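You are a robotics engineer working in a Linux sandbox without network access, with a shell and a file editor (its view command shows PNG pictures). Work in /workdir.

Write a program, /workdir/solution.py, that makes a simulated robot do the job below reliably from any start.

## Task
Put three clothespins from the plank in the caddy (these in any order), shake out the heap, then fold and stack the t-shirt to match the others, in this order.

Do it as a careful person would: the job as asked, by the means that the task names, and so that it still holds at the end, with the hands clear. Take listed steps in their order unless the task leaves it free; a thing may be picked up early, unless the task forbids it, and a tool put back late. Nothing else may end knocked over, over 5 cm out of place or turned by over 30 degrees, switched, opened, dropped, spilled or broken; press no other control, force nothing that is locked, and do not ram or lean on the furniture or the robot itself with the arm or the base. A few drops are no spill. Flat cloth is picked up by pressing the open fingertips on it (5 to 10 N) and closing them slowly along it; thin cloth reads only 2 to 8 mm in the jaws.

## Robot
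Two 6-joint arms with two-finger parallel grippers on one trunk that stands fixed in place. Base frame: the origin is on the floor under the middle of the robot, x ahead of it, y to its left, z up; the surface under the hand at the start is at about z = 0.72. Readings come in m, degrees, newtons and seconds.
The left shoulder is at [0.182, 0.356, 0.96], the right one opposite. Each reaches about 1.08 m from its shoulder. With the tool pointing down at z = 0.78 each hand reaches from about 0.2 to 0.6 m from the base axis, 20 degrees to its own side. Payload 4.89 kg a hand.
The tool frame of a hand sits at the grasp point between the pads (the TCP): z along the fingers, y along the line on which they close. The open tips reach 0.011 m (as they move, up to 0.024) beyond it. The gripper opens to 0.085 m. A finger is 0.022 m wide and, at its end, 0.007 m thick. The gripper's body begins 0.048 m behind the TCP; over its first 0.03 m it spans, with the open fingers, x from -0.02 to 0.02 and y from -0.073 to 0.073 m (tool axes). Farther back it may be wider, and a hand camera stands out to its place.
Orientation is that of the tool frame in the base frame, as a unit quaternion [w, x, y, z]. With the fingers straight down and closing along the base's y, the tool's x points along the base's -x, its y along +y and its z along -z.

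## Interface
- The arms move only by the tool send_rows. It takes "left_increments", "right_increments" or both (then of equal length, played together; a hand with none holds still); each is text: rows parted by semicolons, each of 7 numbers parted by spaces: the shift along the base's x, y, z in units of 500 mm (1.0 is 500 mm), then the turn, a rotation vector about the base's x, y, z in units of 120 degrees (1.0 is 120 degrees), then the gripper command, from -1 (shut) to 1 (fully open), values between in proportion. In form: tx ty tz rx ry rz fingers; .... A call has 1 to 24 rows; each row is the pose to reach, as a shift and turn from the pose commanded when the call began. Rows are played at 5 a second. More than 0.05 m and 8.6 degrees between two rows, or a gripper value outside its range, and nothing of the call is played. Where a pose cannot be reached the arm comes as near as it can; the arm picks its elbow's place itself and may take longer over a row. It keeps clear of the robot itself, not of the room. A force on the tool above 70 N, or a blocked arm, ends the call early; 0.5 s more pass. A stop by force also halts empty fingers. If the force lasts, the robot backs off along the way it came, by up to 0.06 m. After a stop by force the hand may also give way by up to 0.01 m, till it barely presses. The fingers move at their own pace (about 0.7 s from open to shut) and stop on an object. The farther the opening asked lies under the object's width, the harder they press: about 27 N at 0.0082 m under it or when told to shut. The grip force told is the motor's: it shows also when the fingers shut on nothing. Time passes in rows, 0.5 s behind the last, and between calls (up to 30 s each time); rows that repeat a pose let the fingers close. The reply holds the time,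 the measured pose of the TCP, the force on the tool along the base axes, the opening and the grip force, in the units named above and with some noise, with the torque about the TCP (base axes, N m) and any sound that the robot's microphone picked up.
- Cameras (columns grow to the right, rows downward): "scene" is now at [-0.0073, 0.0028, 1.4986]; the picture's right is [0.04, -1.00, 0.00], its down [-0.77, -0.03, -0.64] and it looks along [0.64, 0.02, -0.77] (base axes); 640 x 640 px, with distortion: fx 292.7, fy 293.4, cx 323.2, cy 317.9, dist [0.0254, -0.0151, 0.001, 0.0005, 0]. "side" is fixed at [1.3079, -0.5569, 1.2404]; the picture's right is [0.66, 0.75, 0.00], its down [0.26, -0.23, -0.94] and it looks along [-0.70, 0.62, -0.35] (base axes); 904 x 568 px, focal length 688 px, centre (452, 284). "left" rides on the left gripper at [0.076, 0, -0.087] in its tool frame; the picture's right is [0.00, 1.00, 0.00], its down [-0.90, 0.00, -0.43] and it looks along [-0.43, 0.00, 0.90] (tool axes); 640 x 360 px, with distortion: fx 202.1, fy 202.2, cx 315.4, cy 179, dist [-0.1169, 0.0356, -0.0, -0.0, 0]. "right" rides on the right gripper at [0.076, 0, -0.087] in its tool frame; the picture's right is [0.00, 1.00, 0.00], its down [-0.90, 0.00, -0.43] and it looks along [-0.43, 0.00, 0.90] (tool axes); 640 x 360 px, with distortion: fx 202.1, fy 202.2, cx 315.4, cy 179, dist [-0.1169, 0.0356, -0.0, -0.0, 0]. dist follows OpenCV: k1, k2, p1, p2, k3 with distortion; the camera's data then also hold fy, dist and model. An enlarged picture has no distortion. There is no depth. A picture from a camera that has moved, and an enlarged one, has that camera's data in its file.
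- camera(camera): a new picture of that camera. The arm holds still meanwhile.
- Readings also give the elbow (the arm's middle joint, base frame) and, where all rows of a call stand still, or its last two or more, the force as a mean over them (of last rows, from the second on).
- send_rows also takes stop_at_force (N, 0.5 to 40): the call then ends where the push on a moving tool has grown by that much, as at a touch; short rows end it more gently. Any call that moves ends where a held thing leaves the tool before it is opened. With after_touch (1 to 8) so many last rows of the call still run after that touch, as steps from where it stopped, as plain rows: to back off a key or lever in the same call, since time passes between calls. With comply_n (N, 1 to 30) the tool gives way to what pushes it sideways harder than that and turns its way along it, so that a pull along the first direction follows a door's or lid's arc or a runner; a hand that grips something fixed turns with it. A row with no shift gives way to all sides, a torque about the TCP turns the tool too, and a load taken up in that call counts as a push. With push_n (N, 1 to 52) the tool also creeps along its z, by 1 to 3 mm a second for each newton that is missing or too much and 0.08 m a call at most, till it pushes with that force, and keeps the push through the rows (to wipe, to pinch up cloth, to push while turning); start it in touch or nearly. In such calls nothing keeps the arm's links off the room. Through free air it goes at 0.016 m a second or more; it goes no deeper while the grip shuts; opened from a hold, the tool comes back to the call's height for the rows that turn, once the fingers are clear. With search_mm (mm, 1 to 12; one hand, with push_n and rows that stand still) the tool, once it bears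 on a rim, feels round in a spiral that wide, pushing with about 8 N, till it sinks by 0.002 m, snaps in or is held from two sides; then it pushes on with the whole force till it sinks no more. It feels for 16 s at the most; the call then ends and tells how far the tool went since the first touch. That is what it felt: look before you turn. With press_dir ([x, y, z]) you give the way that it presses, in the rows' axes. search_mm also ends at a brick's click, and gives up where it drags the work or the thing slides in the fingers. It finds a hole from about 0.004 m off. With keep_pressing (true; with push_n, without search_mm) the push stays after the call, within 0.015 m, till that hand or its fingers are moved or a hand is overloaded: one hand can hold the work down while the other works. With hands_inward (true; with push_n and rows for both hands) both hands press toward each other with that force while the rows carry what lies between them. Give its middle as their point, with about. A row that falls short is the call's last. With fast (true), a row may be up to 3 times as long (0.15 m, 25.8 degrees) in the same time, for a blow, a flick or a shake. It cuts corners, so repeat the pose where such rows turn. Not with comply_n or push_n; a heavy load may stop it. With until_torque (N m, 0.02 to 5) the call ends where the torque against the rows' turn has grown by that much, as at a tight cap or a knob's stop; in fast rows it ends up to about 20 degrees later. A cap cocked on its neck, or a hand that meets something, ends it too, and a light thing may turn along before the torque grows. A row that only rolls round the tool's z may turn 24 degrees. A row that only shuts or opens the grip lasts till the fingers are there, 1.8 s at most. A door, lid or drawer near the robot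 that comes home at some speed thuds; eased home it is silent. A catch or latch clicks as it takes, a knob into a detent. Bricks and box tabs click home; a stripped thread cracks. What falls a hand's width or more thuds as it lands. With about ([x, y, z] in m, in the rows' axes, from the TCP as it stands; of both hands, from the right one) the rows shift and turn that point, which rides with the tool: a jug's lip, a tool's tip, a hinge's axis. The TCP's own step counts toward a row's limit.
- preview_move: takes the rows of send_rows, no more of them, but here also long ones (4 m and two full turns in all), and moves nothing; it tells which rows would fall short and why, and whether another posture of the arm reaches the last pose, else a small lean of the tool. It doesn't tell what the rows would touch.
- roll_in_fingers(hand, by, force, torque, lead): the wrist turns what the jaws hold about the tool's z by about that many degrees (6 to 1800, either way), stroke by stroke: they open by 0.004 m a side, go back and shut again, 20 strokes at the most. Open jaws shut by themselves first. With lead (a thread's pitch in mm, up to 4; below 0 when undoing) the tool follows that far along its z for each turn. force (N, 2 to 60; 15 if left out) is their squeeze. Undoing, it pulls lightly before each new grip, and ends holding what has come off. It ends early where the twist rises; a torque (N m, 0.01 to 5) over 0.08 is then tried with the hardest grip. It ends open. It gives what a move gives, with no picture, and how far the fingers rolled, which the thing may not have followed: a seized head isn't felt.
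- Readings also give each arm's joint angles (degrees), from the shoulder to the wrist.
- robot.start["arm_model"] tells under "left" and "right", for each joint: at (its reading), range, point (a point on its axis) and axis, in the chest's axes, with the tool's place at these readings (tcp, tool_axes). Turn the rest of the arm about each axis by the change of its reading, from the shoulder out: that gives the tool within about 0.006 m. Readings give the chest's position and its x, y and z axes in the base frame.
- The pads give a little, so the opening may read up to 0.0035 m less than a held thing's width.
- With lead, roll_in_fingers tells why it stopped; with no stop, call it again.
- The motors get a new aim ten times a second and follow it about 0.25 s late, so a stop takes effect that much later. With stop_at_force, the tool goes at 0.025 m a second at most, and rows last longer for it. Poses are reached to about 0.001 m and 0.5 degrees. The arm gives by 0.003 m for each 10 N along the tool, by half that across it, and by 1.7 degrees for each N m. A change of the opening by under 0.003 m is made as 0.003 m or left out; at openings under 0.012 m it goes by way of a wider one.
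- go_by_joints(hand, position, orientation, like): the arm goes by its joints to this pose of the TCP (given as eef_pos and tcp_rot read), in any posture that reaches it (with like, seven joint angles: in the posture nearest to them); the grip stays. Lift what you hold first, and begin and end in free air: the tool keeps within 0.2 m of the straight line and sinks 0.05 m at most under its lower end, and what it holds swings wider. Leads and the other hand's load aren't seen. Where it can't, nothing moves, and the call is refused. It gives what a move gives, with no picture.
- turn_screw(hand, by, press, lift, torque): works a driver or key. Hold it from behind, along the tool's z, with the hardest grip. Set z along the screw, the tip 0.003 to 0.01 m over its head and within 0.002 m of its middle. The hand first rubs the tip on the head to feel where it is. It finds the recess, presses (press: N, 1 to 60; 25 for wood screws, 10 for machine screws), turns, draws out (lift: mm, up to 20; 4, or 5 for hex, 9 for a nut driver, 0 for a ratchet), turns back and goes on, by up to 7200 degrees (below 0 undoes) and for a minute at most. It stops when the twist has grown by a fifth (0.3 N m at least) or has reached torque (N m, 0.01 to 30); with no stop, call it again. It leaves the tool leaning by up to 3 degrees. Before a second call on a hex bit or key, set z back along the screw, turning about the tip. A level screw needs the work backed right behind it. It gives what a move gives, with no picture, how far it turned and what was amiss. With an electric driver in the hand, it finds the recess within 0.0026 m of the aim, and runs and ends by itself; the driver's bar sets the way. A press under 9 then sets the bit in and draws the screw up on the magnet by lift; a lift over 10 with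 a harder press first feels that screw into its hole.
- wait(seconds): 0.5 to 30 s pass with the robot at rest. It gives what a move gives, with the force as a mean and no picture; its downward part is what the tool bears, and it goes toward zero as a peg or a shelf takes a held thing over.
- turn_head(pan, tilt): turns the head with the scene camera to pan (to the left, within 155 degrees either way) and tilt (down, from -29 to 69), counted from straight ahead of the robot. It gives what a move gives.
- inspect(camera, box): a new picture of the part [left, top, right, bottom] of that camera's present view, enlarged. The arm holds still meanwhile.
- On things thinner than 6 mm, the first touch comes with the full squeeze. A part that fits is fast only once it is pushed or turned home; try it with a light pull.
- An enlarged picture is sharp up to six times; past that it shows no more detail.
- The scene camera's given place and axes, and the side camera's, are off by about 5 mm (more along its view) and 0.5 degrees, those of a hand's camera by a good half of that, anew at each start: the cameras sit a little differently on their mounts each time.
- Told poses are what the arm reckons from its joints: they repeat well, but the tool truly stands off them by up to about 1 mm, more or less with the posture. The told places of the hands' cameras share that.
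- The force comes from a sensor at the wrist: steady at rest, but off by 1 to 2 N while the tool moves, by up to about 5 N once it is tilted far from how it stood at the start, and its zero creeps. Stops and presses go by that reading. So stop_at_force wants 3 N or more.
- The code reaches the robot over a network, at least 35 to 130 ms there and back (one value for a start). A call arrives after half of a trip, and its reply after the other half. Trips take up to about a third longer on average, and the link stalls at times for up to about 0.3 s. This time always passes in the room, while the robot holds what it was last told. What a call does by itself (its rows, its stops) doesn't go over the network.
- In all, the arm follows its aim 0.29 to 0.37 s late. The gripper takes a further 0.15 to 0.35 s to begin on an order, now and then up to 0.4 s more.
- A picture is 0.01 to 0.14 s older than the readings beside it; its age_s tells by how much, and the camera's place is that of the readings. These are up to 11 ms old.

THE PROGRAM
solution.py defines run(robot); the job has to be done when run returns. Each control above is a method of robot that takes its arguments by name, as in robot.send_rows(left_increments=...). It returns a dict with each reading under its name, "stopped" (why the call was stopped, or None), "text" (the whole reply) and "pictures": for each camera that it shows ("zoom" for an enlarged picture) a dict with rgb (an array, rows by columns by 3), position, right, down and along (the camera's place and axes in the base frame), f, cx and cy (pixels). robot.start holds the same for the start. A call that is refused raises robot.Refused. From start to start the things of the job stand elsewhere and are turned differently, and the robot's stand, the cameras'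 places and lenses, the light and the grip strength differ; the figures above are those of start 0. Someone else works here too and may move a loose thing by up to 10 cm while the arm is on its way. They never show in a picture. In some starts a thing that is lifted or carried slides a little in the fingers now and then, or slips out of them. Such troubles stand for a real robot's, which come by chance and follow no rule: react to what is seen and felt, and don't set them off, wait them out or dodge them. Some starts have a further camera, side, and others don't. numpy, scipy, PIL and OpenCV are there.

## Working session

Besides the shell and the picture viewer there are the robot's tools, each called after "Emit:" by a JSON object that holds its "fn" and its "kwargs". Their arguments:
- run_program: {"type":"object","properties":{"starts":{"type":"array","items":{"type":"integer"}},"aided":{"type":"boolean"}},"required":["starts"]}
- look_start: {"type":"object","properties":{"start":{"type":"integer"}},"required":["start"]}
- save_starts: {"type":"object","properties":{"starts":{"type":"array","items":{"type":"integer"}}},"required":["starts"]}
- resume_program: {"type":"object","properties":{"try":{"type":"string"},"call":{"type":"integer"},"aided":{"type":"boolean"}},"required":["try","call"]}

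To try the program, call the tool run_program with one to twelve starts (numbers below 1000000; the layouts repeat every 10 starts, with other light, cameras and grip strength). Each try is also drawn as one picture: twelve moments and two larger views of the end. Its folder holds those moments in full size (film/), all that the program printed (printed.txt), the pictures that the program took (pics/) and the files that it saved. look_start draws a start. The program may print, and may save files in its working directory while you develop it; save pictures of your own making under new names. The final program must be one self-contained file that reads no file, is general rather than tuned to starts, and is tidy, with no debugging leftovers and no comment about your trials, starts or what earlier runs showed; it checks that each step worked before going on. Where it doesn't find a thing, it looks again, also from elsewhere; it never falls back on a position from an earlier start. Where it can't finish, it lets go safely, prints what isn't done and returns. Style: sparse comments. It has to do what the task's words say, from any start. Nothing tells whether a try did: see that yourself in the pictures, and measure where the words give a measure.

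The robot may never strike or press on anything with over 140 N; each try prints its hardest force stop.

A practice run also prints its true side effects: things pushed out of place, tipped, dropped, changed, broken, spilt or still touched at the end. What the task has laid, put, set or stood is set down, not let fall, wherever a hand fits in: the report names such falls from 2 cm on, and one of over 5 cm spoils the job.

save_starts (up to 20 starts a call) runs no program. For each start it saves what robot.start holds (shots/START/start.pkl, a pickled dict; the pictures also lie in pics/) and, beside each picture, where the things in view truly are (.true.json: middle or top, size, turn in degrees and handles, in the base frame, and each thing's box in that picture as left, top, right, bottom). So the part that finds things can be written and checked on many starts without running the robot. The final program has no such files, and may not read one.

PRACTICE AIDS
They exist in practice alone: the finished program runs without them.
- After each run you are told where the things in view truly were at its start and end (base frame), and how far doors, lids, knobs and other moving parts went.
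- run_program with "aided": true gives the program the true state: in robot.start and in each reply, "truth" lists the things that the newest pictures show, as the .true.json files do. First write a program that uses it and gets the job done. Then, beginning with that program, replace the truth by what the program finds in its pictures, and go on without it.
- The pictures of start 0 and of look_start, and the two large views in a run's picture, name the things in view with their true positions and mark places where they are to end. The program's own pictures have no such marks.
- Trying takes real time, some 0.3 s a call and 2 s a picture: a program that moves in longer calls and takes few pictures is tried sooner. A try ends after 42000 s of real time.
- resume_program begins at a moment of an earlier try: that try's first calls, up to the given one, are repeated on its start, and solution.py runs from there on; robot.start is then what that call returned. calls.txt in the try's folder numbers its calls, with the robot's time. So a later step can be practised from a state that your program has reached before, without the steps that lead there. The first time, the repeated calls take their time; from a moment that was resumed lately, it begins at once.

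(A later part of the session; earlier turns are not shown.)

```bash
cd /workdir && cat src/c_scene.py src/f_pile.py; ls; ls runs 2>/dev/null | tail -30; cat /tmp/a4.py /tmp/n1.py /tmp/seq.py
```

```text
TABLE = rectangle(0.83, 1.29)
PLANK, PLANK_Z = rectangle(0.32, 0.15), TABLE_Z + 0.014
PIN, PIN_HEIGHT = rectangle(0.08, 0.018), 0.016
CADDY, CADDY_Z = rectangle(0.135, 0.135), TABLE_Z + 0.045
PILE = mirrored([(-0.166, 0.04), (-0.178, 0.07), (-0.158, 0.095), (-0.146, 0.139), (0.176, 0.137)])
PILE_Z, STACKED_Z, CHEST = TABLE_Z + 0.053, TABLE_Z + 0.061, -0.011
CLEAR_VIEW = [130, 0, 510, 212]


def seen_in(pictures, feature, z):
    return lambda grid: np.median([feature(grid.warp(picture, z)) for picture in pictures], 0)


def around(xy, size):
    return Box(xy, 0.0, 2 * size, 2 * size)


def find_table(pictures):
    def feature(grid):
        views = np.array([tableness(grid.warp(picture, TABLE_Z)) for picture in pictures])
        return np.nansum(views, 0) / np.maximum(np.isfinite(views).sum(0), 1)

    return find_shape(feature, TABLE, Box((0.68, 0), 0.0, 0.4, 1.2), np.arange(-8, 9, 2.0), 0.08, 0.005)


def find_pile(pictures, area, yaws=np.arange(-180, 180, 6.0), z=PILE_Z - 0.012):
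    """The pile's frame points from the collar to the fold."""
    return find_shape(seen_in(pictures, redness, z), PILE, area, yaws)


def find_plank(pictures, area):
    return find_shape(seen_in(pictures, yellowness, PLANK_Z), PLANK, area, np.arange(-90, 90, 6.0))


def find_caddy(pictures, area):
    return find_shape(seen_in(pictures, blueness, CADDY_Z), CADDY, area, np.arange(0, 90, 8.0), 0.02, 0.0015)


class Scene:
    """Where things are. The inner hand works at the pile's end of the table, the outer one at the heap's."""

    def __init__(self, rig):
        self.rig = rig
        for x, y, z in ((0.42, 0.3, 1.38), (0.5, 0.2, 1.3), (0.4, 0.45, 1.3)):
            rig.move({hand: to((x, y * SIDE[hand]), z, 0, (0, 0), OPEN) for hand in HANDS})
            pictures = [rig.picture(camera) for camera in (*HANDS, 'scene')]
            self.table, score = find_table(pictures)
            found = [find(pictures, self.table) for find in (find_pile, find_plank, find_caddy)]
            if min(score, *(score for _, score in found)) > 0.25:
                break
        else:
            raise Trouble('the table, pile, plank and caddy are not all in sight')
        self.pile, self.plank, self.caddy = (box for box, _ in found)
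        self.inner = 'left' if self.pile.centre[1] > self.table.centre[1] else 'right'
        self.outer, self.side = OTHER[self.inner], -SIDE[self.inner]
        self.near = self.table.centre[0] - self.table.length / 2
        self.end = self.table.centre[1] + self.side * self.table.width / 2
        self.bench = Box(self.table.at(0, -self.side * (self.table.width / 2 + 0.53)), self.table.yaw, 2.0, 1.0)
        self.board = self.pile
        self.clear([self.outer])
        self.see_pile(np.arange(-180, 180, 6.0))
        self.board = Box(self.pile.at(-0.008), self.pile.yaw, 0.37, 0.3)

    def rest(self, hand):
        return to((0.45, 0.55 * SIDE[hand]), 1.25, 0, (0, 0), OPEN)

    def clear(self, hands):
        """Takes these hands up and back to their sides."""
        self.rig.move({hand: to(z=max(self.rig.pose[hand][2], 0.9)) for hand in hands}, {hand: self.rest(hand) for hand in hands})

    def hover(self, hand, xy, height, yaw=None, gap=OPEN):
        """A pose from which the hand's camera has xy in the clear middle of its view."""
        yaw = heading(xy - AXIS[hand]) if yaw is None else yaw
        spot = xy + (0.05 - 0.1 * height) * toward(yaw)
        spans = np.maximum(reach(hand, spot) - np.arange(0, 0.3, 0.01), 0.3)
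        poses = within_reach(hand, to(AXIS[hand] + spans[:, None] * unit(spot - AXIS[hand]), TABLE_Z + height, yaw, (0, 0), gap))
        axes = finger_axis(poses[:, 4:6])
        return poses[norm(poses[:, :2] + height * axes[:, :2] / np.maximum(-axes[:, 2:], 0.1) - spot).argmin()]

    def look(self, hand, xy, height, yaw=None, gap=OPEN, box=None):
        self.rig.move(*self.rig.travel(hand, self.hover(hand, xy, height, yaw, gap)))
        return self.rig.picture(hand, box)

    def locate(self, name, find, height, least, **view):
        """Looks down on a thing; where it is not right below, looks from higher up and then again from close."""
        xy, up = getattr(self, name).centre, 0
        for attempt in range(7):
            picture = self.look(self.inner, xy, height + up, **view)
            box, score = find([picture], around(xy, 0.13 + up))
            if score > least and not up and norm(box.centre - xy) < 0.05:
                setattr(self, name, box)
                return box
            up = 0 if score > 0.6 * least and (up or score > least) else 0.12 + 0.03 * attempt
            xy = xy if up else box.centre
        raise Trouble('the %s is not in sight' % name)

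    def see_pile(self, turns=np.arange(-36, 37, 6.0), z=PILE_Z - 0.012):
        yaw = self.pile.yaw
        return self.locate('pile', lambda pictures, area: find_pile(pictures, area, yaw + turns, z), 0.44, 0.5)

    def see_caddy(self, **view):
        return self.locate('caddy', find_caddy, 0.2, 0.5, **view)

    def clash(self, hand, poses, **heights):
        """Cost of poses for the arm's reach, its wrist's turn and its nearness to things."""
        balls, twist = skeleton(hand, poses)
        balls = balls[..., 9:, :]
        gaps = [norm(balls[..., :2] - MAST) - 0.08 - balls[..., 3]]
        tops = {'table': TABLE_Z, 'plank': PLANK_Z, 'pile': PILE_Z, 'caddy': CADDY_Z, 'bench': 0.94} | heights
        for name, top in tops.items():
            gaps.append(np.hypot(over(getattr(self, name).distance(balls[..., :2])), over(balls[..., 2] - top)) - balls[..., 3])
        return (strain(hand, poses[..., :3], poses[..., 4:6]) + 10 * over(np.abs(twist) - 160) + 0.03 * np.abs(twist)
                + 4000 * over(0.012 - np.min(gaps, (0, -1))) + 3000 * over(0.28 - reach(hand, poses[..., :2])))


# Strokes in the pile's frame: the point touched, the way into the pile, how far the stroke is off that way, and whether it is on top.
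EDGES = [(-0.188, 0, 0), (-0.188, 0.03, -1), (-0.183, 0.06, -8), (0.182, 0, 180), (0.182, 0.043, 180), (0.182, 0.085, 180)] \
    + [(ahead, 0.145, -90) for ahead in (-0.09, -0.045, 0, 0.06, 0.12)]
PUSHES = np.array([(ahead, side * aside, side * way, skew, 0) for ahead, aside, way in EDGES for side in (1, -1) for skew in (-22, 0, 22)])
DRAGS = np.stack(combinations((-0.08, 0, 0.1), (-0.07, 0, 0.07), np.arange(0, 360, 30), 0, 1), -1)
RUN_UP = 0.04


def stray(box, aim):
    """About how far the pile's corners are from where they should be."""
    return np.hypot(norm(box.centre - aim.centre), 0.25 * np.radians(wrap(box.yaw - aim.yaw)))


def slide(pile, contact, way, step, on_top=0):
    """The pile after a point of it is moved by a step."""
    point = pile.at(*contact)
    arm = point - pile.centre
    yaw = pile.yaw + np.degrees((1.6 - 0.9 * on_top) * step * dot(left_of(arm), way) / (0.03 + dot(arm, arm)))
    return Box(point + step * way - Box(0, yaw).at(*contact), yaw, pile.length, pile.width)


class Pile:
    """Slides the pile to where both hands reach it, and home again."""

    def __init__(self, rig, scene):
        self.rig, self.scene, self.hand = rig, scene, scene.inner
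        self.home, self.drawn, self.loaded = scene.pile, False, False
        self.work = self.work_place()

    def overhang(self, xy):
        """How far xy lies outside of the pile's board, the plank and the gap between them."""
        board, plank = self.scene.board, self.scene.plank
        gap = Box(0.35 * board.centre + 0.65 * plank.centre, plank.yaw, 0.3, 0.1)
        return np.min([thing.distance(xy) for thing in (board, plank, gap)], 0)

    def lap(self, pile):
        """How far the pile still reaches onto its board; once off it, it would catch on the board's edge."""
        board = self.scene.board
        sides = [side for box in (pile, board) for side in (box.length * box.along, box.width * box.across)]
        return np.min([sum(np.abs(dot(side, way)) for side in sides) / 2 - np.abs(dot(pile.centre - board.centre, way))
                       for way in map(unit, sides)], 0)

    def effort(self, pile):
        """How hard it is to lay the shirt on the pile there, mainly from its easier side."""
        pairs = sorted(both_ways(CREASES), key=lambda pair: drape_cost(pile, pair))[:2]
        easier, harder = sorted(effort_of(self.scene, drape(pile, pair))[0] for pair in pairs)
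        return easier + 0.15 * min(harder, 250)

    def work_place(self):
        """A near place at which both hands reach the pile, and where its board or the plank still bears it."""
        scene, home = self.scene, self.home
        x, y, turn = combinations(np.arange(-0.4, 0.4, 0.02), np.arange(0, 0.5, 0.02), np.arange(-90, 91, 5))
        piles = Box(home.centre + np.stack([x, scene.side * y], -1), home.yaw + turn, home.length, home.width)
        cost = 100 * np.hypot(x, y) + 100 * y + 0.5 * np.abs(turn) + 600 * over(self.overhang(piles.centre) + 0.01)
        cost += 1000 * over(scene.table.distance(piles.rim()).max(0) + 0.005) + 2000 * over(0.06 - self.lap(piles))
        cost += 300 * over(0.0035 * np.abs(turn) - np.hypot(x, y))
        rough = cost + 1000 * np.min([drape_cost(piles, pair) for pair in both_ways(CREASES)], 0)
        places = [(cost[i], Box(piles.centre[i], piles.yaw[i], home.length, home.width)) for i in varied(rough, piles, 30, 0.045, 12)]
        return min(places, key=lambda place: place[0] + self.effort(place[1]))[1]

    def play(self, start, strokes, step):
        """The piles and the costs after each step of every stroke from every start."""
        scene, (*contact, inwards, skew, on_top) = self.scene, strokes.T
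        pile = start = Box(start.centre[:, None], start.yaw[:, None], start.length, start.width)
        way = toward(start.yaw + inwards + skew)

        def finger_cost(xy):
            span, outward = reach(self.hand, xy), np.maximum(dot(way, unit(xy - AXIS[self.hand])), 2 * on_top - 1)
            return (over(span - 0.98 - 0.06 * np.minimum(outward, 0.2)) + over(0.29 - span) + over(0.135 - scene.bench.distance(xy))
                    + over(0.08 - scene.caddy.distance(xy)) + on_top * over(scene.board.distance(xy) + 0.03))

        cost = finger_cost(start.at(*contact) - RUN_UP * (1 - on_top)[:, None] * toward(start.yaw + inwards))
        for _ in range(7):
            pile = slide(pile, contact, way, step, on_top)
            slipping = (1 - on_top) * over(np.abs(skew + start.yaw - pile.yaw) - 40) / 300
            tipping = np.where(on_top, over(scene.board.distance(pile.centre) + 0.02), 0.2 * over(self.overhang(pile.centre) - 0.01))
            tipping += 1.5 * over(0.05 - self.lap(pile))
            bumping = over(scene.table.distance(pile.centre) + 0.15) + 0.3 * over(0.1 - pile.distance(scene.caddy.centre))
            beyond = over(reach(self.hand, pile.centre) - max(reach(self.hand, self.home.centre), 0.75)) \
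                + over(scene.bench.distance(self.home.centre) - scene.bench.distance(pile.centre))
            cost = np.maximum(cost, finger_cost(pile.at(*contact)) + slipping + tipping + bumping + 0.3 * beyond)
            yield pile.centre, pile.yaw, 3 * cost + 0.004 + 0.02 * on_top

    def best_stroke(self, aim, strokes):
        """The first stroke and its length in the series that comes nearest the aim; None if none helps."""
        pile = self.scene.pile
        piles, spent, firsts = Box(pile.centre[None], np.array([pile.yaw]), pile.length, pile.width), np.zeros(1), None
        least, best = stray(pile, aim), None
        step = np.clip(least / 7, 0.004, 0.025)
        for _ in range(int(np.clip(least / 0.07, 2, 5))):
            centres, yaws, costs = (np.array(part) for part in zip(*self.play(piles, strokes, step)))
            piles = Box(centres.reshape(-1, 2), yaws.ravel())
            spent = (spent[:, None] + costs).ravel() + 0.05 * stray(piles, aim) + 0.0003 * np.abs(wrap(piles.yaw - aim.yaw))
            total = spent + stray(piles, aim)
            order = np.argsort(total)[:30000]
            cells = np.round(at_height(piles.centre[order], piles.yaw[order] / 230) / (1.5 * step)) @ (1, 1e3, 1e6)
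            kept = order[np.sort(np.unique(cells, return_index=True)[1])[:100]]
            count, parent, stroke = np.unravel_index(kept, yaws.shape)
            firsts = np.stack([stroke, count + 1], -1) if firsts is None else firsts[parent]
            piles, spent = Box(piles.centre[kept], piles.yaw[kept], pile.length, pile.width), spent[kept]
            if total[kept[0]] < least:
                least, best = total[kept[0]], (strokes[firsts[0, 0]], step * firsts[0, 1])
        return best

    def drag(self, path):
        """Slides the pile by pressing on its top; tells whether it did."""
        rig, hand = self.rig, self.hand
        rig.move(*rig.travel(hand, to(path[0], PILE_Z + 0.02, heading(path[0] - AXIS[hand]), (0, 0), 0)))
        if not rig.move({hand: to(z=PILE_Z - 0.03), 'pace': 0.008}, touch=4):
            return False
        rig.move({hand: to(), 'rows': 4}, {hand: to(path[-1]), 'pace': 0.014}, press=9)
        return True

    def pushing_poses(self, path, yaws, below):
        """The spread fingers turn with the edge, keep over the things below, and lean away from what lies on top."""
        scene, hand = self.scene, self.hand
        path = np.vstack([path[0] - RUN_UP * toward(yaws[0]), path - 0.011 * toward(yaws)])
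        edge = Box(path, np.append(yaws[0], yaws))
        tilt = 8 * self.loaded * edge.along
        roll = np.abs(sine(dot(within_reach(hand, to(path, PLANK_Z, 0, tilt))[:, 4:6], edge.across)))
        gap = np.clip(0.016 / (roll.max() + 1e-3) - 0.007, 0.035, OPEN)
        room = np.min([thing.distance(edge.at(0, side * gap / 2)) for thing in below for side in (1, -1)], 0)
        level = np.maximum.accumulate(np.interp(room, (0.03, 0.05), (PLANK_Z, TABLE_Z)))
        z = level + 0.006 + roll * (gap / 2 + 0.004) - 0.012 * (gap / OPEN) ** 2.5
        options = [to(path, z, natural_yaw(hand, yaws[0] + flip, path[0]) + edge.yaw - yaws[0], tilt, gap) for flip in (0, 180)]
        return min(((scene.clash(hand, within_reach(hand, poses), pile=0).max(), poses) for poses in options), key=lambda option: option[0])

    def push(self, path, yaws, *below):
        """Slides a thing by its edge; tells whether it did."""
        rig, hand = self.rig, self.hand
        cost, poses = self.pushing_poses(path, yaws, (self.scene.board, *below))
        if cost > 60:
            return False
        rig.move(*rig.travel(hand, poses[0] + [0, 0, 0.09, 0, 0, 0, 0], PILE_Z + 0.09))
        if rig.move({hand: poses[0], 'pace': 0.01}, touch=4):
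            return False
        jammed = rig.move(*({hand: pose} for pose in poses[1:]), touch=11)
        back = rig.pose[hand][:2] - 0.025 * toward(yaws[0] + rig.pose[hand][3] - poses[0, 3])
        rig.move({hand: to(back, max(rig.pose[hand][2], PLANK_Z) + 0.004), 'pace': FINE}, {hand: to(z=PILE_Z + 0.09), 'pace': LAY})
        return not jammed

    def stroke(self, contact, inwards, skew, on_top, length):
        piles, count = [self.scene.pile], int(length / 0.015) + 1
        for _ in range(count):
            piles.append(slide(piles[-1], contact, toward(piles[0].yaw + inwards + skew), length / count, on_top))
        path, yaws = np.array([pile.at(*contact) for pile in piles]), np.array([pile.yaw + inwards for pile in piles])
        done = self.drag(path) if on_top else self.push(path, yaws, self.scene.plank)
        self.scene.pile = piles[-1 if done else 0]
        return done

    def slide_to(self, aim, there):
        """Stroke by stroke, with a look after each, until there(pile, strokes so far)."""
        scene = self.scene
        strokes = usual = PUSHES if self.loaded else np.vstack([PUSHES, DRAGS])
        for count in itertools.count():
            pile = scene.see_pile(z=STACKED_Z) if self.loaded else scene.see_pile()
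            best = count < 16 and not there(pile, count) and self.best_stroke(aim, strokes)
            if not best:
                return pile
            (ahead, aside, *how), length = best
            strokes = usual if self.stroke((ahead, aside), *how, length) else strokes[norm(strokes[:, :2] - (ahead, aside)) > 0.01]

    def draw_out(self):
        def there(pile, count):
            return stray(pile, self.work) < 0.05 and self.lap(pile) > 0.04 and self.effort(pile) < self.effort(self.work) + 15 + 3 * count

        if self.effort(self.slide_to(self.work, there)) > 180:
            raise Trouble('the pile does not come within reach of both hands')
        self.drawn = True

    def push_home(self):
        self.drawn = False
        pile = self.slide_to(self.home, lambda pile, count: stray(pile, self.home) < 0.016 + 0.001 * count)
        if norm(pile.centre - self.home.centre) > 0.04 or abs(wrap(pile.yaw - self.home.yaw)) > 15:
            raise Trouble('the pile is not back in its place')

    def straighten_plank(self):
        """If the pile has drawn the plank along, pushes that back by the side that stands out."""
        scene, home = self.scene, self.scene.plank
        sides, share = toward(np.arange(0, 360, 90)), np.linspace(1, 0, 6)
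        for attempt in range(5):
            plank, score = find_plank([scene.look(self.hand, home.centre, 0.38 + 0.02 * attempt)], around(home.centre, 0.13))
            if score < 0.3:
                continue
            shift, turn = plank.centre - home.centre, wrap(plank.yaw - home.yaw, 180)
            if norm(shift) < 0.025 and abs(turn) < 15:
                return
            side = sides[(sides @ home.local(plank.centre)).argmax()]
            planks = Box(home.centre + share[:, None] * shift, home.yaw + share * turn)
            self.push(planks.at(*side * PLANK.max(0)), planks.yaw + heading(-side))
        raise Trouble('the plank is not seen in its place')


__pycache__
an.py
dbg.sh
ld.py
lib.py
mk.sh
mock.py
mock2.py
mock3.py
mock4.py
mont.py
old
oldbase.py
orth.py
pics
runs
shots
solution.py
src
start0
t4.py
v
017_start36
018_start36
019_start36
020_start21
020_start30
020_start31
020_start33
020_start35
020_start38
020_start42
020_start46
021_start40
021_start43
021_start44
021_start45
021_start47
021_start48
021_start52
021_start56
022_start48
023_start100
023_start101
023_start102
023_start103
023_start104
023_start105
023_start106
023_start107
023_start108
023_start109
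exec(open('/workdir/an.py').read())
ims=[]
for k in sys.argv[2:]:
    run='%s_start%s'%(sys.argv[1],k); ev=events(run)
    I=[j for j,(n,l) in enumerate(ev) if l.startswith('< stack True')]
    if not I: print(k,'no stack'); continue
    for i in I:
        nb,B=[(n,pbox(l)) for n,l in ev[:i] if l.startswith('< see_pile')][-1]
        na=[n for n,l in ev[i:] if ' came ' in l][0]
        for tag,n,z in ((k+'b',nb,PILE_Z),(k,na,STACKED_Z)):
            c=Cloth(Grid(B,.003,.15),[picn(run,n)],z); q=B.local(c.points)
            print(tag,'chest',c.chest and (B.local(c.chest.centre),round(wrap(c.chest.yaw-B.yaw,180),1)),'ext',q.min(0),q.max(0),'out %.3f'%B.distance(c.points).max())
        im,px=ortho(picn(run,na),B,STACKED_Z); cv2.polylines(im,[px(B.at(*PILE.T))],True,(0,255,0),1); ims.append(label(im,k))
mont(ims,'v/m.jpg',6,350)
exec(open('/workdir/an.py').read())
ims=[]
for k in sys.argv[2:]:
    run='%s_start%s'%(sys.argv[1],k); ev=events(run); r=0
    for n,l in ev:
        if ' came ' in l: last=n
        if l.startswith('< see_pile'): pile=pbox(l)
        if l.startswith('< lies_neatly'):
            p=picn(run,last); c=Cloth(Grid(pile,.003,.15),[p],STACKED_Z); r+=1
            im,px=ortho(p,pile,STACKED_Z,.5,.42); cv2.polylines(im,[px(pile.at(*PILE.T))],True,(0,255,0),1)
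            L=pile.local(c.points); ch=c.chest
            print(k,r,l.split()[-1],'out %.3f'%pile.distance(c.points).max(),'ahead',L[:,0].min().round(3),L[:,0].max().round(3),'aside',L[:,1].min().round(3),L[:,1].max().round(3),'chest',None if not ch else (pile.local(ch.centre)-[CHEST,0],round(wrap(ch.yaw-pile.yaw,180),1)))
            ims.append(label(im,'%s.%d %s'%(k,r,l.split()[-1][0])))
mont(ims,'v/m.jpg',5,450)
exec(open('/workdir/an.py').read())
for k in sys.argv[2:]:
    run='%s_start%s'%(sys.argv[1],k); print('=====',k); t=0; line=''
    for n,l in events(run):
        m=re.match(r'  \[\d+ \w+ w\d+ t(\d+)',l)
        if m: t=int(m[1])
        if l.startswith('> advance'): print(line); line='%4d c%d'%(t,n)
        m=re.match(r'> (hang_up|open_diagonal|spread|fold_across|half_frame|draw_out|put_down|stack|push_home|take_off|lies_neatly|straighten)',l)
        if m: line+=' '+m[1]
        if l.startswith('< pose'): line+=' fit%s'%l.rstrip(') ').split()[-1]
        if l.startswith('< overview'): line+=' A%s %s'%(re.search(r'area (\S+)',l)[1],'up' if 'chest Box' in l else '--')
        if l.startswith('< pinch_tip'): line+='+' if 'True' in l else '-'
        if l.startswith('< tauten'): line+=' T%.2f'%pbox(l).length
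        if re.match(r'< (spread|fold_across|stack|lies_neatly|open_diag)',l): line+='='+l.split()[-1][0]
        if l.startswith('< half_frame'): line+='=ok'
        if l.startswith('! ') and l[2:9]=='advance': line+=' !'+l[10:70]
    print(line,'end',t)
```

```bash
cd /workdir && ls runs | head -40 | tr '\n' ' '; cat an.py; python /tmp/a4.py 023 100 101 102 103 104 105 106 107 108 109 2>&1 | grep -v 'b chest'; cp v/m.jpg v/m023.jpg
```

```text
002_start0 003_start0 004_start0 004_start1 004_start3 004_start7 005_start0 005_start1 005_start2 005_start3 005_start4 005_start5 005_start6 005_start7 005_start8 005_start9 006_start0 006_start3 006_start7 006_start8 006_start9 007_start1 007_start9 008_start8 009_start1 009_start9 010_start8 011_start8 012_start1 012_start9 013_start0 013_start1 013_start13 013_start16 013_start2 013_start3 013_start4 013_start5 013_start6 013_start7 import sys,re,glob,os; sys.path.insert(0,'/workdir')
from t4 import *
def events(run):
    """(call number, text) for each log line"""
    n=0; out=[]
    for l in open(f'/workdir/runs/{run}/log.txt').read().split('\n'):
        m=re.match(r'  \[(\d+) ',l)
        if m: n=int(m[1])
        out.append((n,l))
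    return out
def picn(run,n):
    calls=[m for m,l in events(run) if re.match(r'  \[\d+ (came|insp)',l)]; files=[f for f in sorted(glob.glob(f'/workdir/runs/{run}/pics/*.png')) if '/000_' not in f]
    return pic(files[calls.index(n)])
def pbox(l):
    m=re.search(r'Box\(\[ *(\S+) +(\S+?) *\] (\S+) (\S+) (\S+?)\)',l); v=list(map(float,m.groups())); return Box(v[:2],*v[2:])
def ortho(p,B,z,L=.52,W=.46,cell=.001):
    g=Grid(Box(B.centre,B.yaw,L,W),cell); im=g.warp(p,z).astype(np.uint8)[...,::-1].copy()
    def px(xy): return np.round((g.box.local(np.array(xy))+[L/2,W/2])/cell)[...,::-1].astype(np.int32)
    return im,px
def label(im,t): cv2.putText(im,t,(5,22),0,.7,(255,0,0),2); return im
def overviews(run):
    ev=events(run); out=[]; tag='start'
    for i,(n,l) in enumerate(ev):
        m=re.match(r'> (hang_up|spread|fold_across|draw_out|put_down|stack)',l)
        if m: tag=m[1]
        if l.startswith('< overview'):
            ns=[m for m,t in ev[:i] if ' came ' in t][-2:]; out.append((tag,[picn(run,m) for m in ns],ev[i+2][1]))
    return out
def table_of(run): return [pbox(l) for n,l in events(run) if l.startswith('= find_table')][-1]
100 chest (array([-0.014,  0.015]), np.float64(4.8)) ext [-0.183 -0.13 ] [0.195 0.161] out 0.022
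101 chest None ext [-0.171 -0.133] [0.186 0.161] out 0.022
101 chest (array([-0.002,  0.027]), np.float64(3.9)) ext [-0.174 -0.13 ] [0.201 0.164] out 0.025
102 chest (array([-0.004,  0.02 ]), np.float64(2.9)) ext [-0.174 -0.133] [0.195 0.167] out 0.028
103 chest (array([-0.009,  0.022]), np.float64(4.1)) ext [-0.183 -0.127] [0.186 0.164] out 0.025
103 chest (array([-0.007, -0.026]), np.float64(-3.5)) ext [-0.168 -0.163] [0.198 0.134] out 0.024
104 chest (array([-0.011,  0.019]), np.float64(4.0)) ext [-0.174 -0.133] [0.207 0.167] out 0.030
105 chest (array([-0.007,  0.027]), np.float64(4.3)) ext [-0.177 -0.13 ] [0.213 0.161] out 0.036
106 chest (array([-0.011, -0.03 ]), np.float64(-3.2)) ext [-0.168 -0.166] [0.183 0.137] out 0.027
107 chest (array([-0.02 ,  0.029]), np.float64(2.0)) ext [-0.177 -0.136] [0.189 0.173] out 0.034
107 chest (array([-0.024,  0.022]), np.float64(-2.9)) ext [-0.174 -0.133] [0.171 0.164] out 0.025
108 chest (array([-0.009,  0.02 ]), np.float64(4.8)) ext [-0.18 -0.13] [0.207 0.164] out 0.030
109 chest (array([-0.017,  0.035]), np.float64(-1.2)) ext [-0.174 -0.133] [0.189 0.17 ] out 0.031
109 chest (array([-0.012,  0.036]), np.float64(-1.4)) ext [-0.171 -0.133] [0.177 0.173] out 0.034
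```

```bash
cd /workdir && python /tmp/seq.py 023 100 101 102 103 104 105 106 107 108 109
```

```text
===== 100

 100 c62 A0.062 -- fit0.437 hang_up++ open_diagonal T0.68+=T T0.54
 168 c102 A0.277 up fit0.843 fold_across=T
 192 c115 A0.178 up fit0.901 half_frame=ok draw_out
 297 c158 A0.177 up fit0.903 half_frame=ok stack=T push_home lies_neatly=F take_off put_down
 479 c243 A0.050 -- fit0.000 hang_up++ open_diagonal T0.75+=F T0.52
 547 c283 A0.307 -- fit0.919 spread=T
 582 c297 A0.268 up fit0.739 spread=T
 609 c310 A0.310 up fit0.908 fold_across=T
 638 c323 A0.172 up fit0.906 half_frame spread=T
 673 c337 A0.162 up fit0.800 half_frame spread=T
 698 c350 A0.166 up fit0.803 half_frame=ok draw_out
 785 c385 A0.158 up fit0.764 half_frame spread=T end 812
===== 101

 151 c92 A0.063 -- fit0.503 hang_up++ open_diagonal T0.59+=F T0.56
 220 c129 A0.296 up fit0.842 fold_across=T
 251 c143 A0.180 up fit0.781 half_frame=ok draw_out
 326 c172 A0.180 up fit0.781 half_frame=ok stack=T push_home lies_neatly=F take_off put_down
 455 c233 A0.051 -- fit0.000 hang_up+-+ open_diagonal T0.52+=T T0.49
 532 c273 A0.300 up fit0.887 fold_across=T
 556 c286 A0.197 up fit0.835 half_frame spread=T
 583 c299 A0.271 up fit0.840 fold_across=T
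 615 c312 A0.183 up fit0.899 half_frame=ok draw_out
 654 c329 A0.183 up fit0.900 half_frame=ok stack=T push_home lies_neatly=F take_off put_down
 767 c385 A0.056 -- fit0.000 hang_up++ open_diagonal T0.66+=F T0.38 end 838
===== 102

 105 c62 A0.054 -- fit0.526 hang_up++ open_diagonal T0.68+=F T0.55
 180 c101 A0.310 -- fit0.917 spread=T
 210 c114 A0.240 -- fit0.735 spread=T
 240 c128 A0.234 -- fit0.730 spread=T
 274 c141 A0.211 -- fit0.658 hang_up++ open_diagonal T0.71+=F T0.55
 348 c178 A0.272 -- fit0.835 spread=T
 382 c192 A0.264 -- fit0.826 spread=T
 414 c205 A0.283 up fit0.813 fold_across=T
 448 c218 A0.176 up fit0.908 half_frame=ok draw_out
 482 c235 A0.175 up fit0.911 half_frame=ok stack=T push_home lies_neatly=F take_off put_down end 581
===== 103

 126 c78 A0.062 -- fit0.491 hang_up++ open_diagonal T0.71 !stopped in row 14 (left hand): the held thing left the tool; put_down
 188 c107 A0.054 -- fit0.000 hang_up++ open_diagonal T0.67+=F T0.51
 260 c145 A0.302 up fit0.896 fold_across=T
 288 c159 A0.182 up fit0.899 half_frame=ok draw_out
 365 c188 A0.181 up fit0.903 half_frame=ok stack=T push_home lies_neatly=F take_off put_down
 480 c243 A0.051 up fit0.279 hang_up++ open_diagonal T0.58+=F T0.52
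 548 c278 A0.290 up fit0.867 fold_across=T
 575 c292 A0.181 up fit0.918 half_frame=ok draw_out
 649 c321 A0.180 up fit0.920 half_frame=ok stack=T push_home lies_neatly=T straighten end 792
===== 104

 109 c62 A0.056 -- fit0.525 hang_up++ open_diagonal T0.59+=F T0.56
 175 c99 A0.306 up fit0.878 fold_across=T
 204 c113 A0.182 up fit0.882 half_frame=ok draw_out
 265 c141 A0.181 up fit0.881 half_frame=ok stack=T push_home lies_neatly=F take_off put_down
 418 c214 A0.049 up fit0.267 hang_up++ open_diagonal T0.70+=F T0.39
 485 c251 A0.244 -- fit0.768 spread=T
 511 c264 A0.227 up fit0.701 spread=T
 537 c277 A0.241 up fit0.735 spread=T
 563 c290 A0.258 up fit0.765 fold_across=T
 586 c303 A0.192 up fit0.737 half_frame spread=T
 613 c316 A0.249 up fit0.777 fold_across=F spread=T
 639 c329 A0.262 up fit0.817 fold_across=T end 668
===== 105

 100 c62 A0.065 -- fit0.517 hang_up++ open_diagonal T0.58+=F T0.52
 166 c98 A0.315 up fit0.859 fold_across=T
 200 c112 A0.181 up fit0.882 half_frame=ok draw_out
 273 c141 A0.181 up fit0.884 half_frame=ok stack=T push_home lies_neatly=F take_off put_down
 412 c209 A0.054 up fit0.290 hang_up+ !the cloth is out of reach put_down
 444 c224 A0.053 -- fit0.000 hang_up++ open_diagonal T0.71+=F T0.47
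 517 c263 A0.240 up fit0.728 half_frame spread=F hang_up++ open_diagonal T0.68+=F T0.50
 587 c299 A0.257 -- fit0.786 spread=T
 614 c312 A0.288 up fit0.746 spread=T
 639 c325 A0.304 up fit0.889 fold_across=T end 667
===== 106

 178 c118 A0.063 -- fit0.507 hang_up++ open_diagonal T0.72+=F T0.52
 249 c156 A0.300 up fit0.914 fold_across=F spread=T
 286 c171 A0.281 up fit0.846 fold_across=T
 318 c184 A0.180 up fit0.917 half_frame=ok draw_out
 400 c213 A0.180 up fit0.912 half_frame=ok stack=T push_home lies_neatly=T straighten end 553
===== 107

 105 c62 A0.063 -- fit0.512 hang_up++ open_diagonal T0.62+=T T0.49
 175 c98 A0.252 up fit0.769 fold_across=T
 206 c112 A0.175 up fit0.872 half_frame=ok draw_out
 275 c141 A0.175 up fit0.873 half_frame=ok stack=T push_home lies_neatly=F take_off put_down
 413 c208 A0.056 -- fit0.000 hang_up++ open_diagonal T0.54+=F T0.52
 480 c244 A0.263 -- fit0.822 spread=T
 518 c258 A0.236 -- fit0.724 spread=T
 548 c271 A0.230 -- fit0.718 spread=T
 575 c284 A0.235 -- fit0.723 spread=T
 605 c297 A0.281 up fit0.781 fold_across=T
 633 c310 A0.171 up fit0.831 half_frame=ok draw_out
 668 c327 A0.171 up fit0.832 half_frame=ok stack=T push_home lies_neatly=T straighten end 807
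===== 108

 114 c70 A0.059 -- fit0.496 hang_up++ open_diagonal T0.66+=T T0.53
 184 c108 A0.282 up fit0.861 fold_across=T
 212 c121 A0.180 up fit0.900 half_frame=ok draw_out
 305 c161 A0.180 up fit0.900 half_frame=ok stack=T push_home lies_neatly=F take_off put_down
 480 c246 A0.052 -- fit0.000 hang_up+ !stopped in row 6 (right hand): the held thing left the tool; put_down
 500 c256 A0.045 up fit0.242 hang_up++ open_diagonal T0.57+=F T0.36
 568 c292 A0.245 up fit0.682 spread=T
 600 c305 A0.286 up fit0.738 spread=T
 625 c318 A0.277 up fit0.826 fold_across=T
 648 c331 A0.166 up fit0.816 half_frame spread=T
 676 c344 A0.169 up fit0.689 half_frame spread=F hang_up++ open_diagonal T0.69+=T T0.52 end 747
===== 109

 105 c62 A0.051 -- fit0.539 hang_up++ open_diagonal T0.64+=T T0.53
 172 c100 A0.301 up fit0.903 fold_across=T
 199 c113 A0.187 up fit0.918 half_frame=ok draw_out
 250 c136 A0.188 up fit0.921 half_frame=ok stack=T push_home lies_neatly=F take_off put_down
 357 c192 A0.049 -- fit0.000 hang_up++ open_diagonal T0.77+=F T0.45
 429 c232 A0.286 up fit0.778 fold_across=T
 453 c245 A0.160 up fit0.805 half_frame=ok draw_out
 499 c267 A0.157 up fit0.801 half_frame=ok stack=T push_home lies_neatly=F take_off put_down
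 602 c322 A0.054 -- fit0.000 hang_up+ !the shirt is not in sight put_down
 635 c337 A0.055 -- fit0.000 hang_up++ open_diagonal T0.71+=F T0.40 end 702
```

View /workdir/v/m023.jpg

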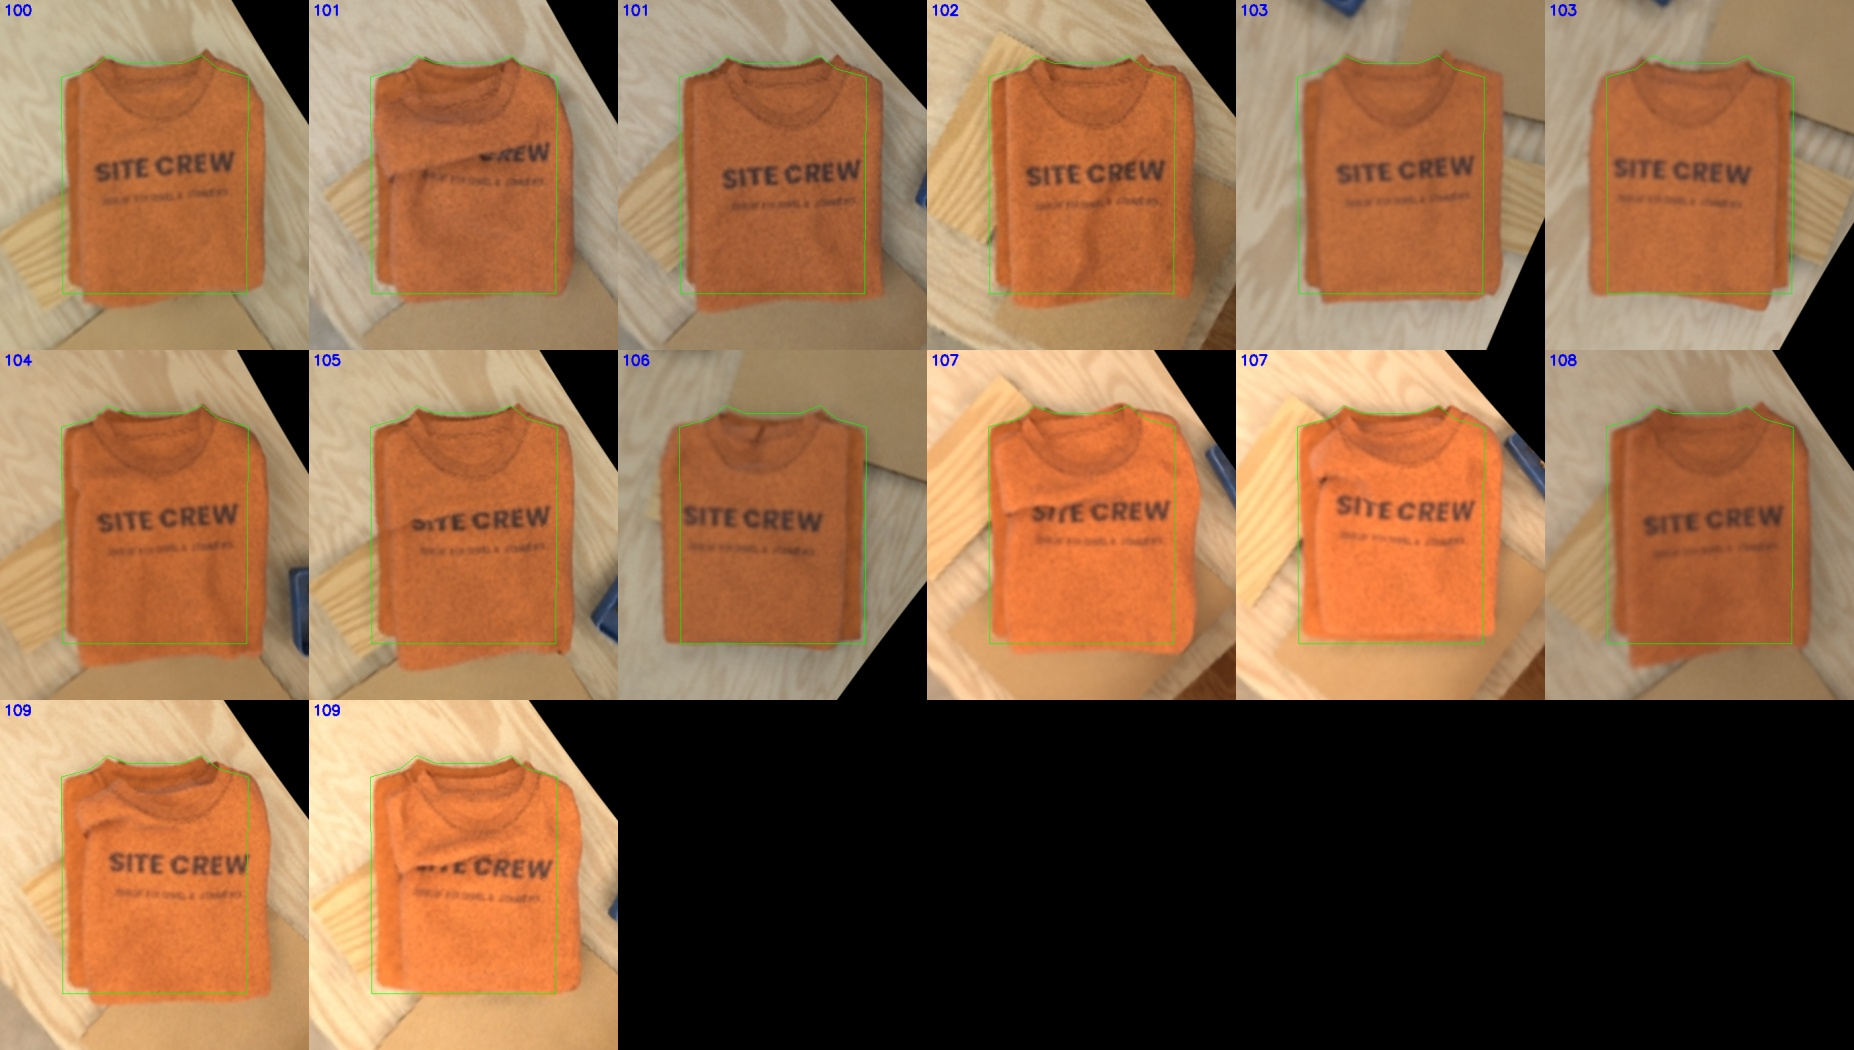

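```bash
cd /workdir && ls -d runs/016* | tr '\n' ' '; python /tmp/a4.py 016 0 1 2 3 4 5 6 7 8 9 13 16 2>&1 | grep -v 'b chest'; cp v/m.jpg v/m016.jpg
```

```text
runs/016_start0 runs/016_start1 runs/016_start13 runs/016_start16 runs/016_start2 runs/016_start3 runs/016_start4 runs/016_start5 runs/016_start6 runs/016_start7 runs/016_start8 runs/016_start9 0 no stack
1 no stack
2 no stack
3 chest (array([-0.007, -0.007]), np.float64(-0.3)) ext [-0.174 -0.157] [0.216 0.14 ] out 0.039
4 chest (array([-0.013,  0.008]), np.float64(5.2)) ext [-0.186 -0.13 ] [0.204 0.158] out 0.027
5 chest (array([-0.016,  0.011]), np.float64(4.4)) ext [-0.18  -0.256] [0.285 0.161] out 0.117
6 chest (array([-0.022,  0.015]), np.float64(0.6)) ext [-0.201 -0.136] [0.174 0.167] out 0.028
7 chest (array([-0.023,  0.015]), np.float64(0.7)) ext [-0.189 -0.136] [0.195 0.155] out 0.018
8 no stack
9 chest (array([-0.005, -0.016]), np.float64(-3.0)) ext [-0.177 -0.163] [0.21  0.149] out 0.033
13 chest (array([-0.008, -0.016]), np.float64(-0.4)) ext [-0.186 -0.16 ] [0.216 0.188] out 0.049
16 chest (array([-0.023,  0.008]), np.float64(5.3)) ext [-0.192 -0.133] [0.189 0.158] out 0.019
```

View /workdir/v/m016.jpg

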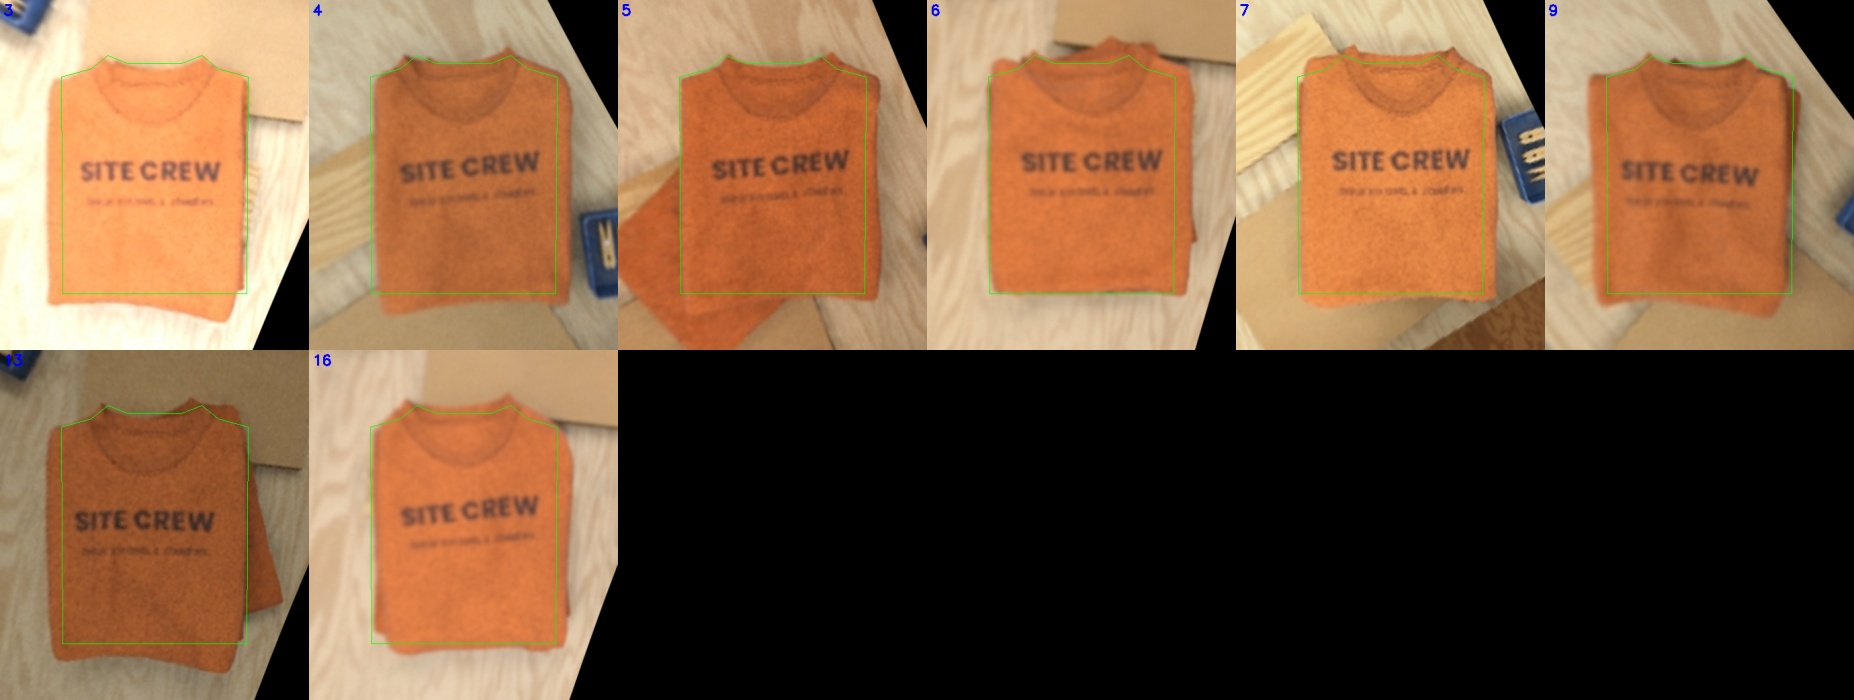

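```bash
cd /workdir && ls runs/023_start107 | head -80 | tr '\n' ' '; grep -n "stops" runs/023_start107/log.txt | head; sed -n '/def drape(/,/^$/p' runs/016_start7/solution.py; grep -n "DRAPE =\|CREASES =\|WAIST =" runs/016_start7/solution.py
```

```text
calls.txt d01_stretch_scene.jpg d01_stretch_side.jpg d02_stretch_scene.jpg d02_stretch_side.jpg d03_open_diagonal0_scene.jpg d03_open_diagonal0_side.jpg d04_open_diagonal2_scene.jpg d04_open_diagonal2_side.jpg d05_fold_across0_scene.jpg d05_fold_across0_side.jpg d06_fold_across2_scene.jpg d06_fold_across2_side.jpg d07_stack0_scene.jpg d07_stack0_side.jpg d08_stack2_scene.jpg d08_stack2_side.jpg d09_stack3_scene.jpg d09_stack3_side.jpg d10_stack4_scene.jpg d10_stack4_side.jpg d11_stack5_scene.jpg d11_stack5_side.jpg d12_pile_scene.jpg d12_pile_side.jpg d13_pile_scene.jpg d13_pile_side.jpg d14_stretch_scene.jpg d14_stretch_side.jpg d15_stretch_scene.jpg d15_stretch_side.jpg d16_open_diagonal0_scene.jpg d16_open_diagonal0_side.jpg d17_open_diagonal2_scene.jpg d17_open_diagonal2_side.jpg d18_spread0_scene.jpg d18_spread0_side.jpg d19_spread2_scene.jpg d19_spread2_side.jpg d20_spread0_scene.jpg d20_spread0_side.jpg d21_spread2_scene.jpg d21_spread2_side.jpg d22_spread0_scene.jpg d22_spread0_side.jpg d23_spread2_scene.jpg d23_spread2_side.jpg d24_spread0_scene.jpg d24_spread0_side.jpg d25_spread2_scene.jpg d25_spread2_side.jpg d26_fold_across0_scene.jpg d26_fold_across0_side.jpg d27_fold_across2_scene.jpg d27_fold_across2_side.jpg d28_stack0_scene.jpg d28_stack0_side.jpg d29_stack2_scene.jpg d29_stack2_side.jpg d30_stack3_scene.jpg d30_stack3_side.jpg d31_stack4_scene.jpg d31_stack4_side.jpg d32_stack5_scene.jpg d32_stack5_side.jpg d33_pile_scene.jpg d33_pile_side.jpg d34_pile_scene.jpg d34_pile_side.jpg film film.png log.txt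 pics printed.txt solution.py 173:stops [ 0.435 -0.189 91.473  0.486  1.502  0.     0.085] [ 0.435 -0.189 91.473  0.486  1.392  0.     0.085] [ 0.453 -0.189 91.473  0.486  1.215  0.     0.05 ] [ 0.974 -0.175 91.473  0.486  0.745 15.     0.05 ] [ 0.974 -0.175 91.473  0.486  0.745 15.     0.05 ]
201:stops [  0.463  -0.362 142.5     0.465   1.204   0.      0.085] [  0.463  -0.362 142.5     0.465   1.094   0.      0.085] [  0.543  -0.258 142.5     0.465   0.989   0.      0.05 ] [  0.715  -0.033 142.5     0.465   0.745  15.      0.05 ] [  0.715  -0.033 142.5     0.465   0.745  15.      0.05 ]
295:stops [ 0.633  0.489 47.49   0.217  1.393  0.     0.085] [ 0.633  0.489 47.49   0.217  1.323 -0.     0.04 ] [ 0.81   0.327 47.49   0.217  1.099 -0.     0.04 ] [ 0.882  0.262 47.49   0.217  1.061 -0.     0.04 ] [ 0.86   0.282 47.49   0.217  1.055 -0.     0.04 ] [  0.664   0.453  47.49    0.217   0.79  -22.      0.04 ] [  0.664   0.453  47.49    0.217   0.79  -22.      0.04 ]
462:stops [  0.868  -0.019 103.527   0.524   1.502   0.      0.085] [  0.964   0.004 103.527   0.524   1.392   0.      0.085] [  0.874  -0.017 103.527   0.524   1.215   0.      0.05 ] [  0.368  -0.139 103.527   0.524   0.745 -15.      0.05 ] [  0.368  -0.139 103.527   0.524   0.745 -15.      0.05 ]
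490:stops [  0.346  -0.396 109.108   0.334   1.41    0.      0.085] [  0.346  -0.396 109.108   0.334   1.3     0.      0.085] [  0.508  -0.339 109.108   0.334   1.146   0.      0.05 ] [  0.932  -0.193 109.108   0.334   0.745  15.      0.05 ] [  0.932  -0.193 109.108   0.334   0.745  15.      0.05 ]
518:stops [  0.865  -0.135 112.813   0.398   1.422   0.      0.085] [  0.947  -0.101 112.813   0.398   1.312   0.      0.085] [  0.827  -0.151 112.813   0.398   1.155   0.      0.05 ] [  0.406  -0.328 112.813   0.398   0.745 -15.      0.05 ] [  0.406  -0.328 112.813   0.398   0.745 -15.      0.05 ]
546:stops [  0.343  -0.374 107.725   0.397   1.413   0.      0.085] [  0.343  -0.374 107.725   0.397   1.303   0.      0.085] [  0.508  -0.321 107.725   0.397   1.148   0.      0.05 ] [  0.937  -0.184 107.725   0.397   0.745  15.      0.05 ] [  0.937  -0.184 107.725   0.397   0.745  15.      0.05 ]
574:stops [  0.345  -0.409 112.916   0.341   1.399   0.      0.085] [  0.345  -0.409 112.916   0.341   1.289   0.      0.085] [  0.501  -0.342 112.916   0.341   1.137   0.      0.05 ] [  0.906  -0.171 112.916   0.341   0.745  15.      0.05 ] [  0.906  -0.171 112.916   0.341   0.745  15.      0.05 ]
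602:stops [  0.447  -0.352 135.      0.465   1.204   0.      0.085] [  0.447  -0.352 135.      0.465   1.094   0.      0.085] [  0.54   -0.259 135.      0.465   0.989   0.      0.05 ] [  0.74   -0.059 135.      0.465   0.745  15.      0.05 ] [  0.74   -0.059 135.      0.465   0.745  15.      0.05 ]
673:stops [ 0.648  0.495 39.72   0.217  1.393  0.     0.085] [ 0.648  0.495 39.72   0.217  1.323 -0.     0.04 ] [ 0.801  0.311 39.72   0.217  1.099 -0.     0.04 ] [ 0.863  0.236 39.72   0.217  1.061 -0.     0.04 ] [ 0.844  0.259 39.72   0.217  1.055 -0.     0.04 ] [  0.673   0.455  39.72    0.217   0.79  -22.      0.04 ] [  0.673   0.455  39.72    0.217   0.79  -22.      0.04 ]
def drape(pile, pair):
    line, side = held_line(Box(pile.at(-0.013), pile.yaw), pair * [1, 0.131 / CREASE]), body_side(pair)
    line.length += 0.015
    stops = [stop(line, PILE_Z - 0.005 + z, side * back, 0.04, 22 * side * (back == 0)) for back, z in DRAPE]
    return [stop(line, PILE_Z + 0.62, side * DRAPE[0][0])] + stops

860:WAIST = [((FOLD, 0.22), (FOLD, -0.22))]
861:CREASES = [((-0.05, s * CREASE), (FOLD - 0.025, s * CREASE)) for s in (1, -1)]
865:DRAPE = [(-0.025, 0.56), (0.215, 0.336), (0.305, 0.306), (0.275, 0.3), (0.0, 0.022)]
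```

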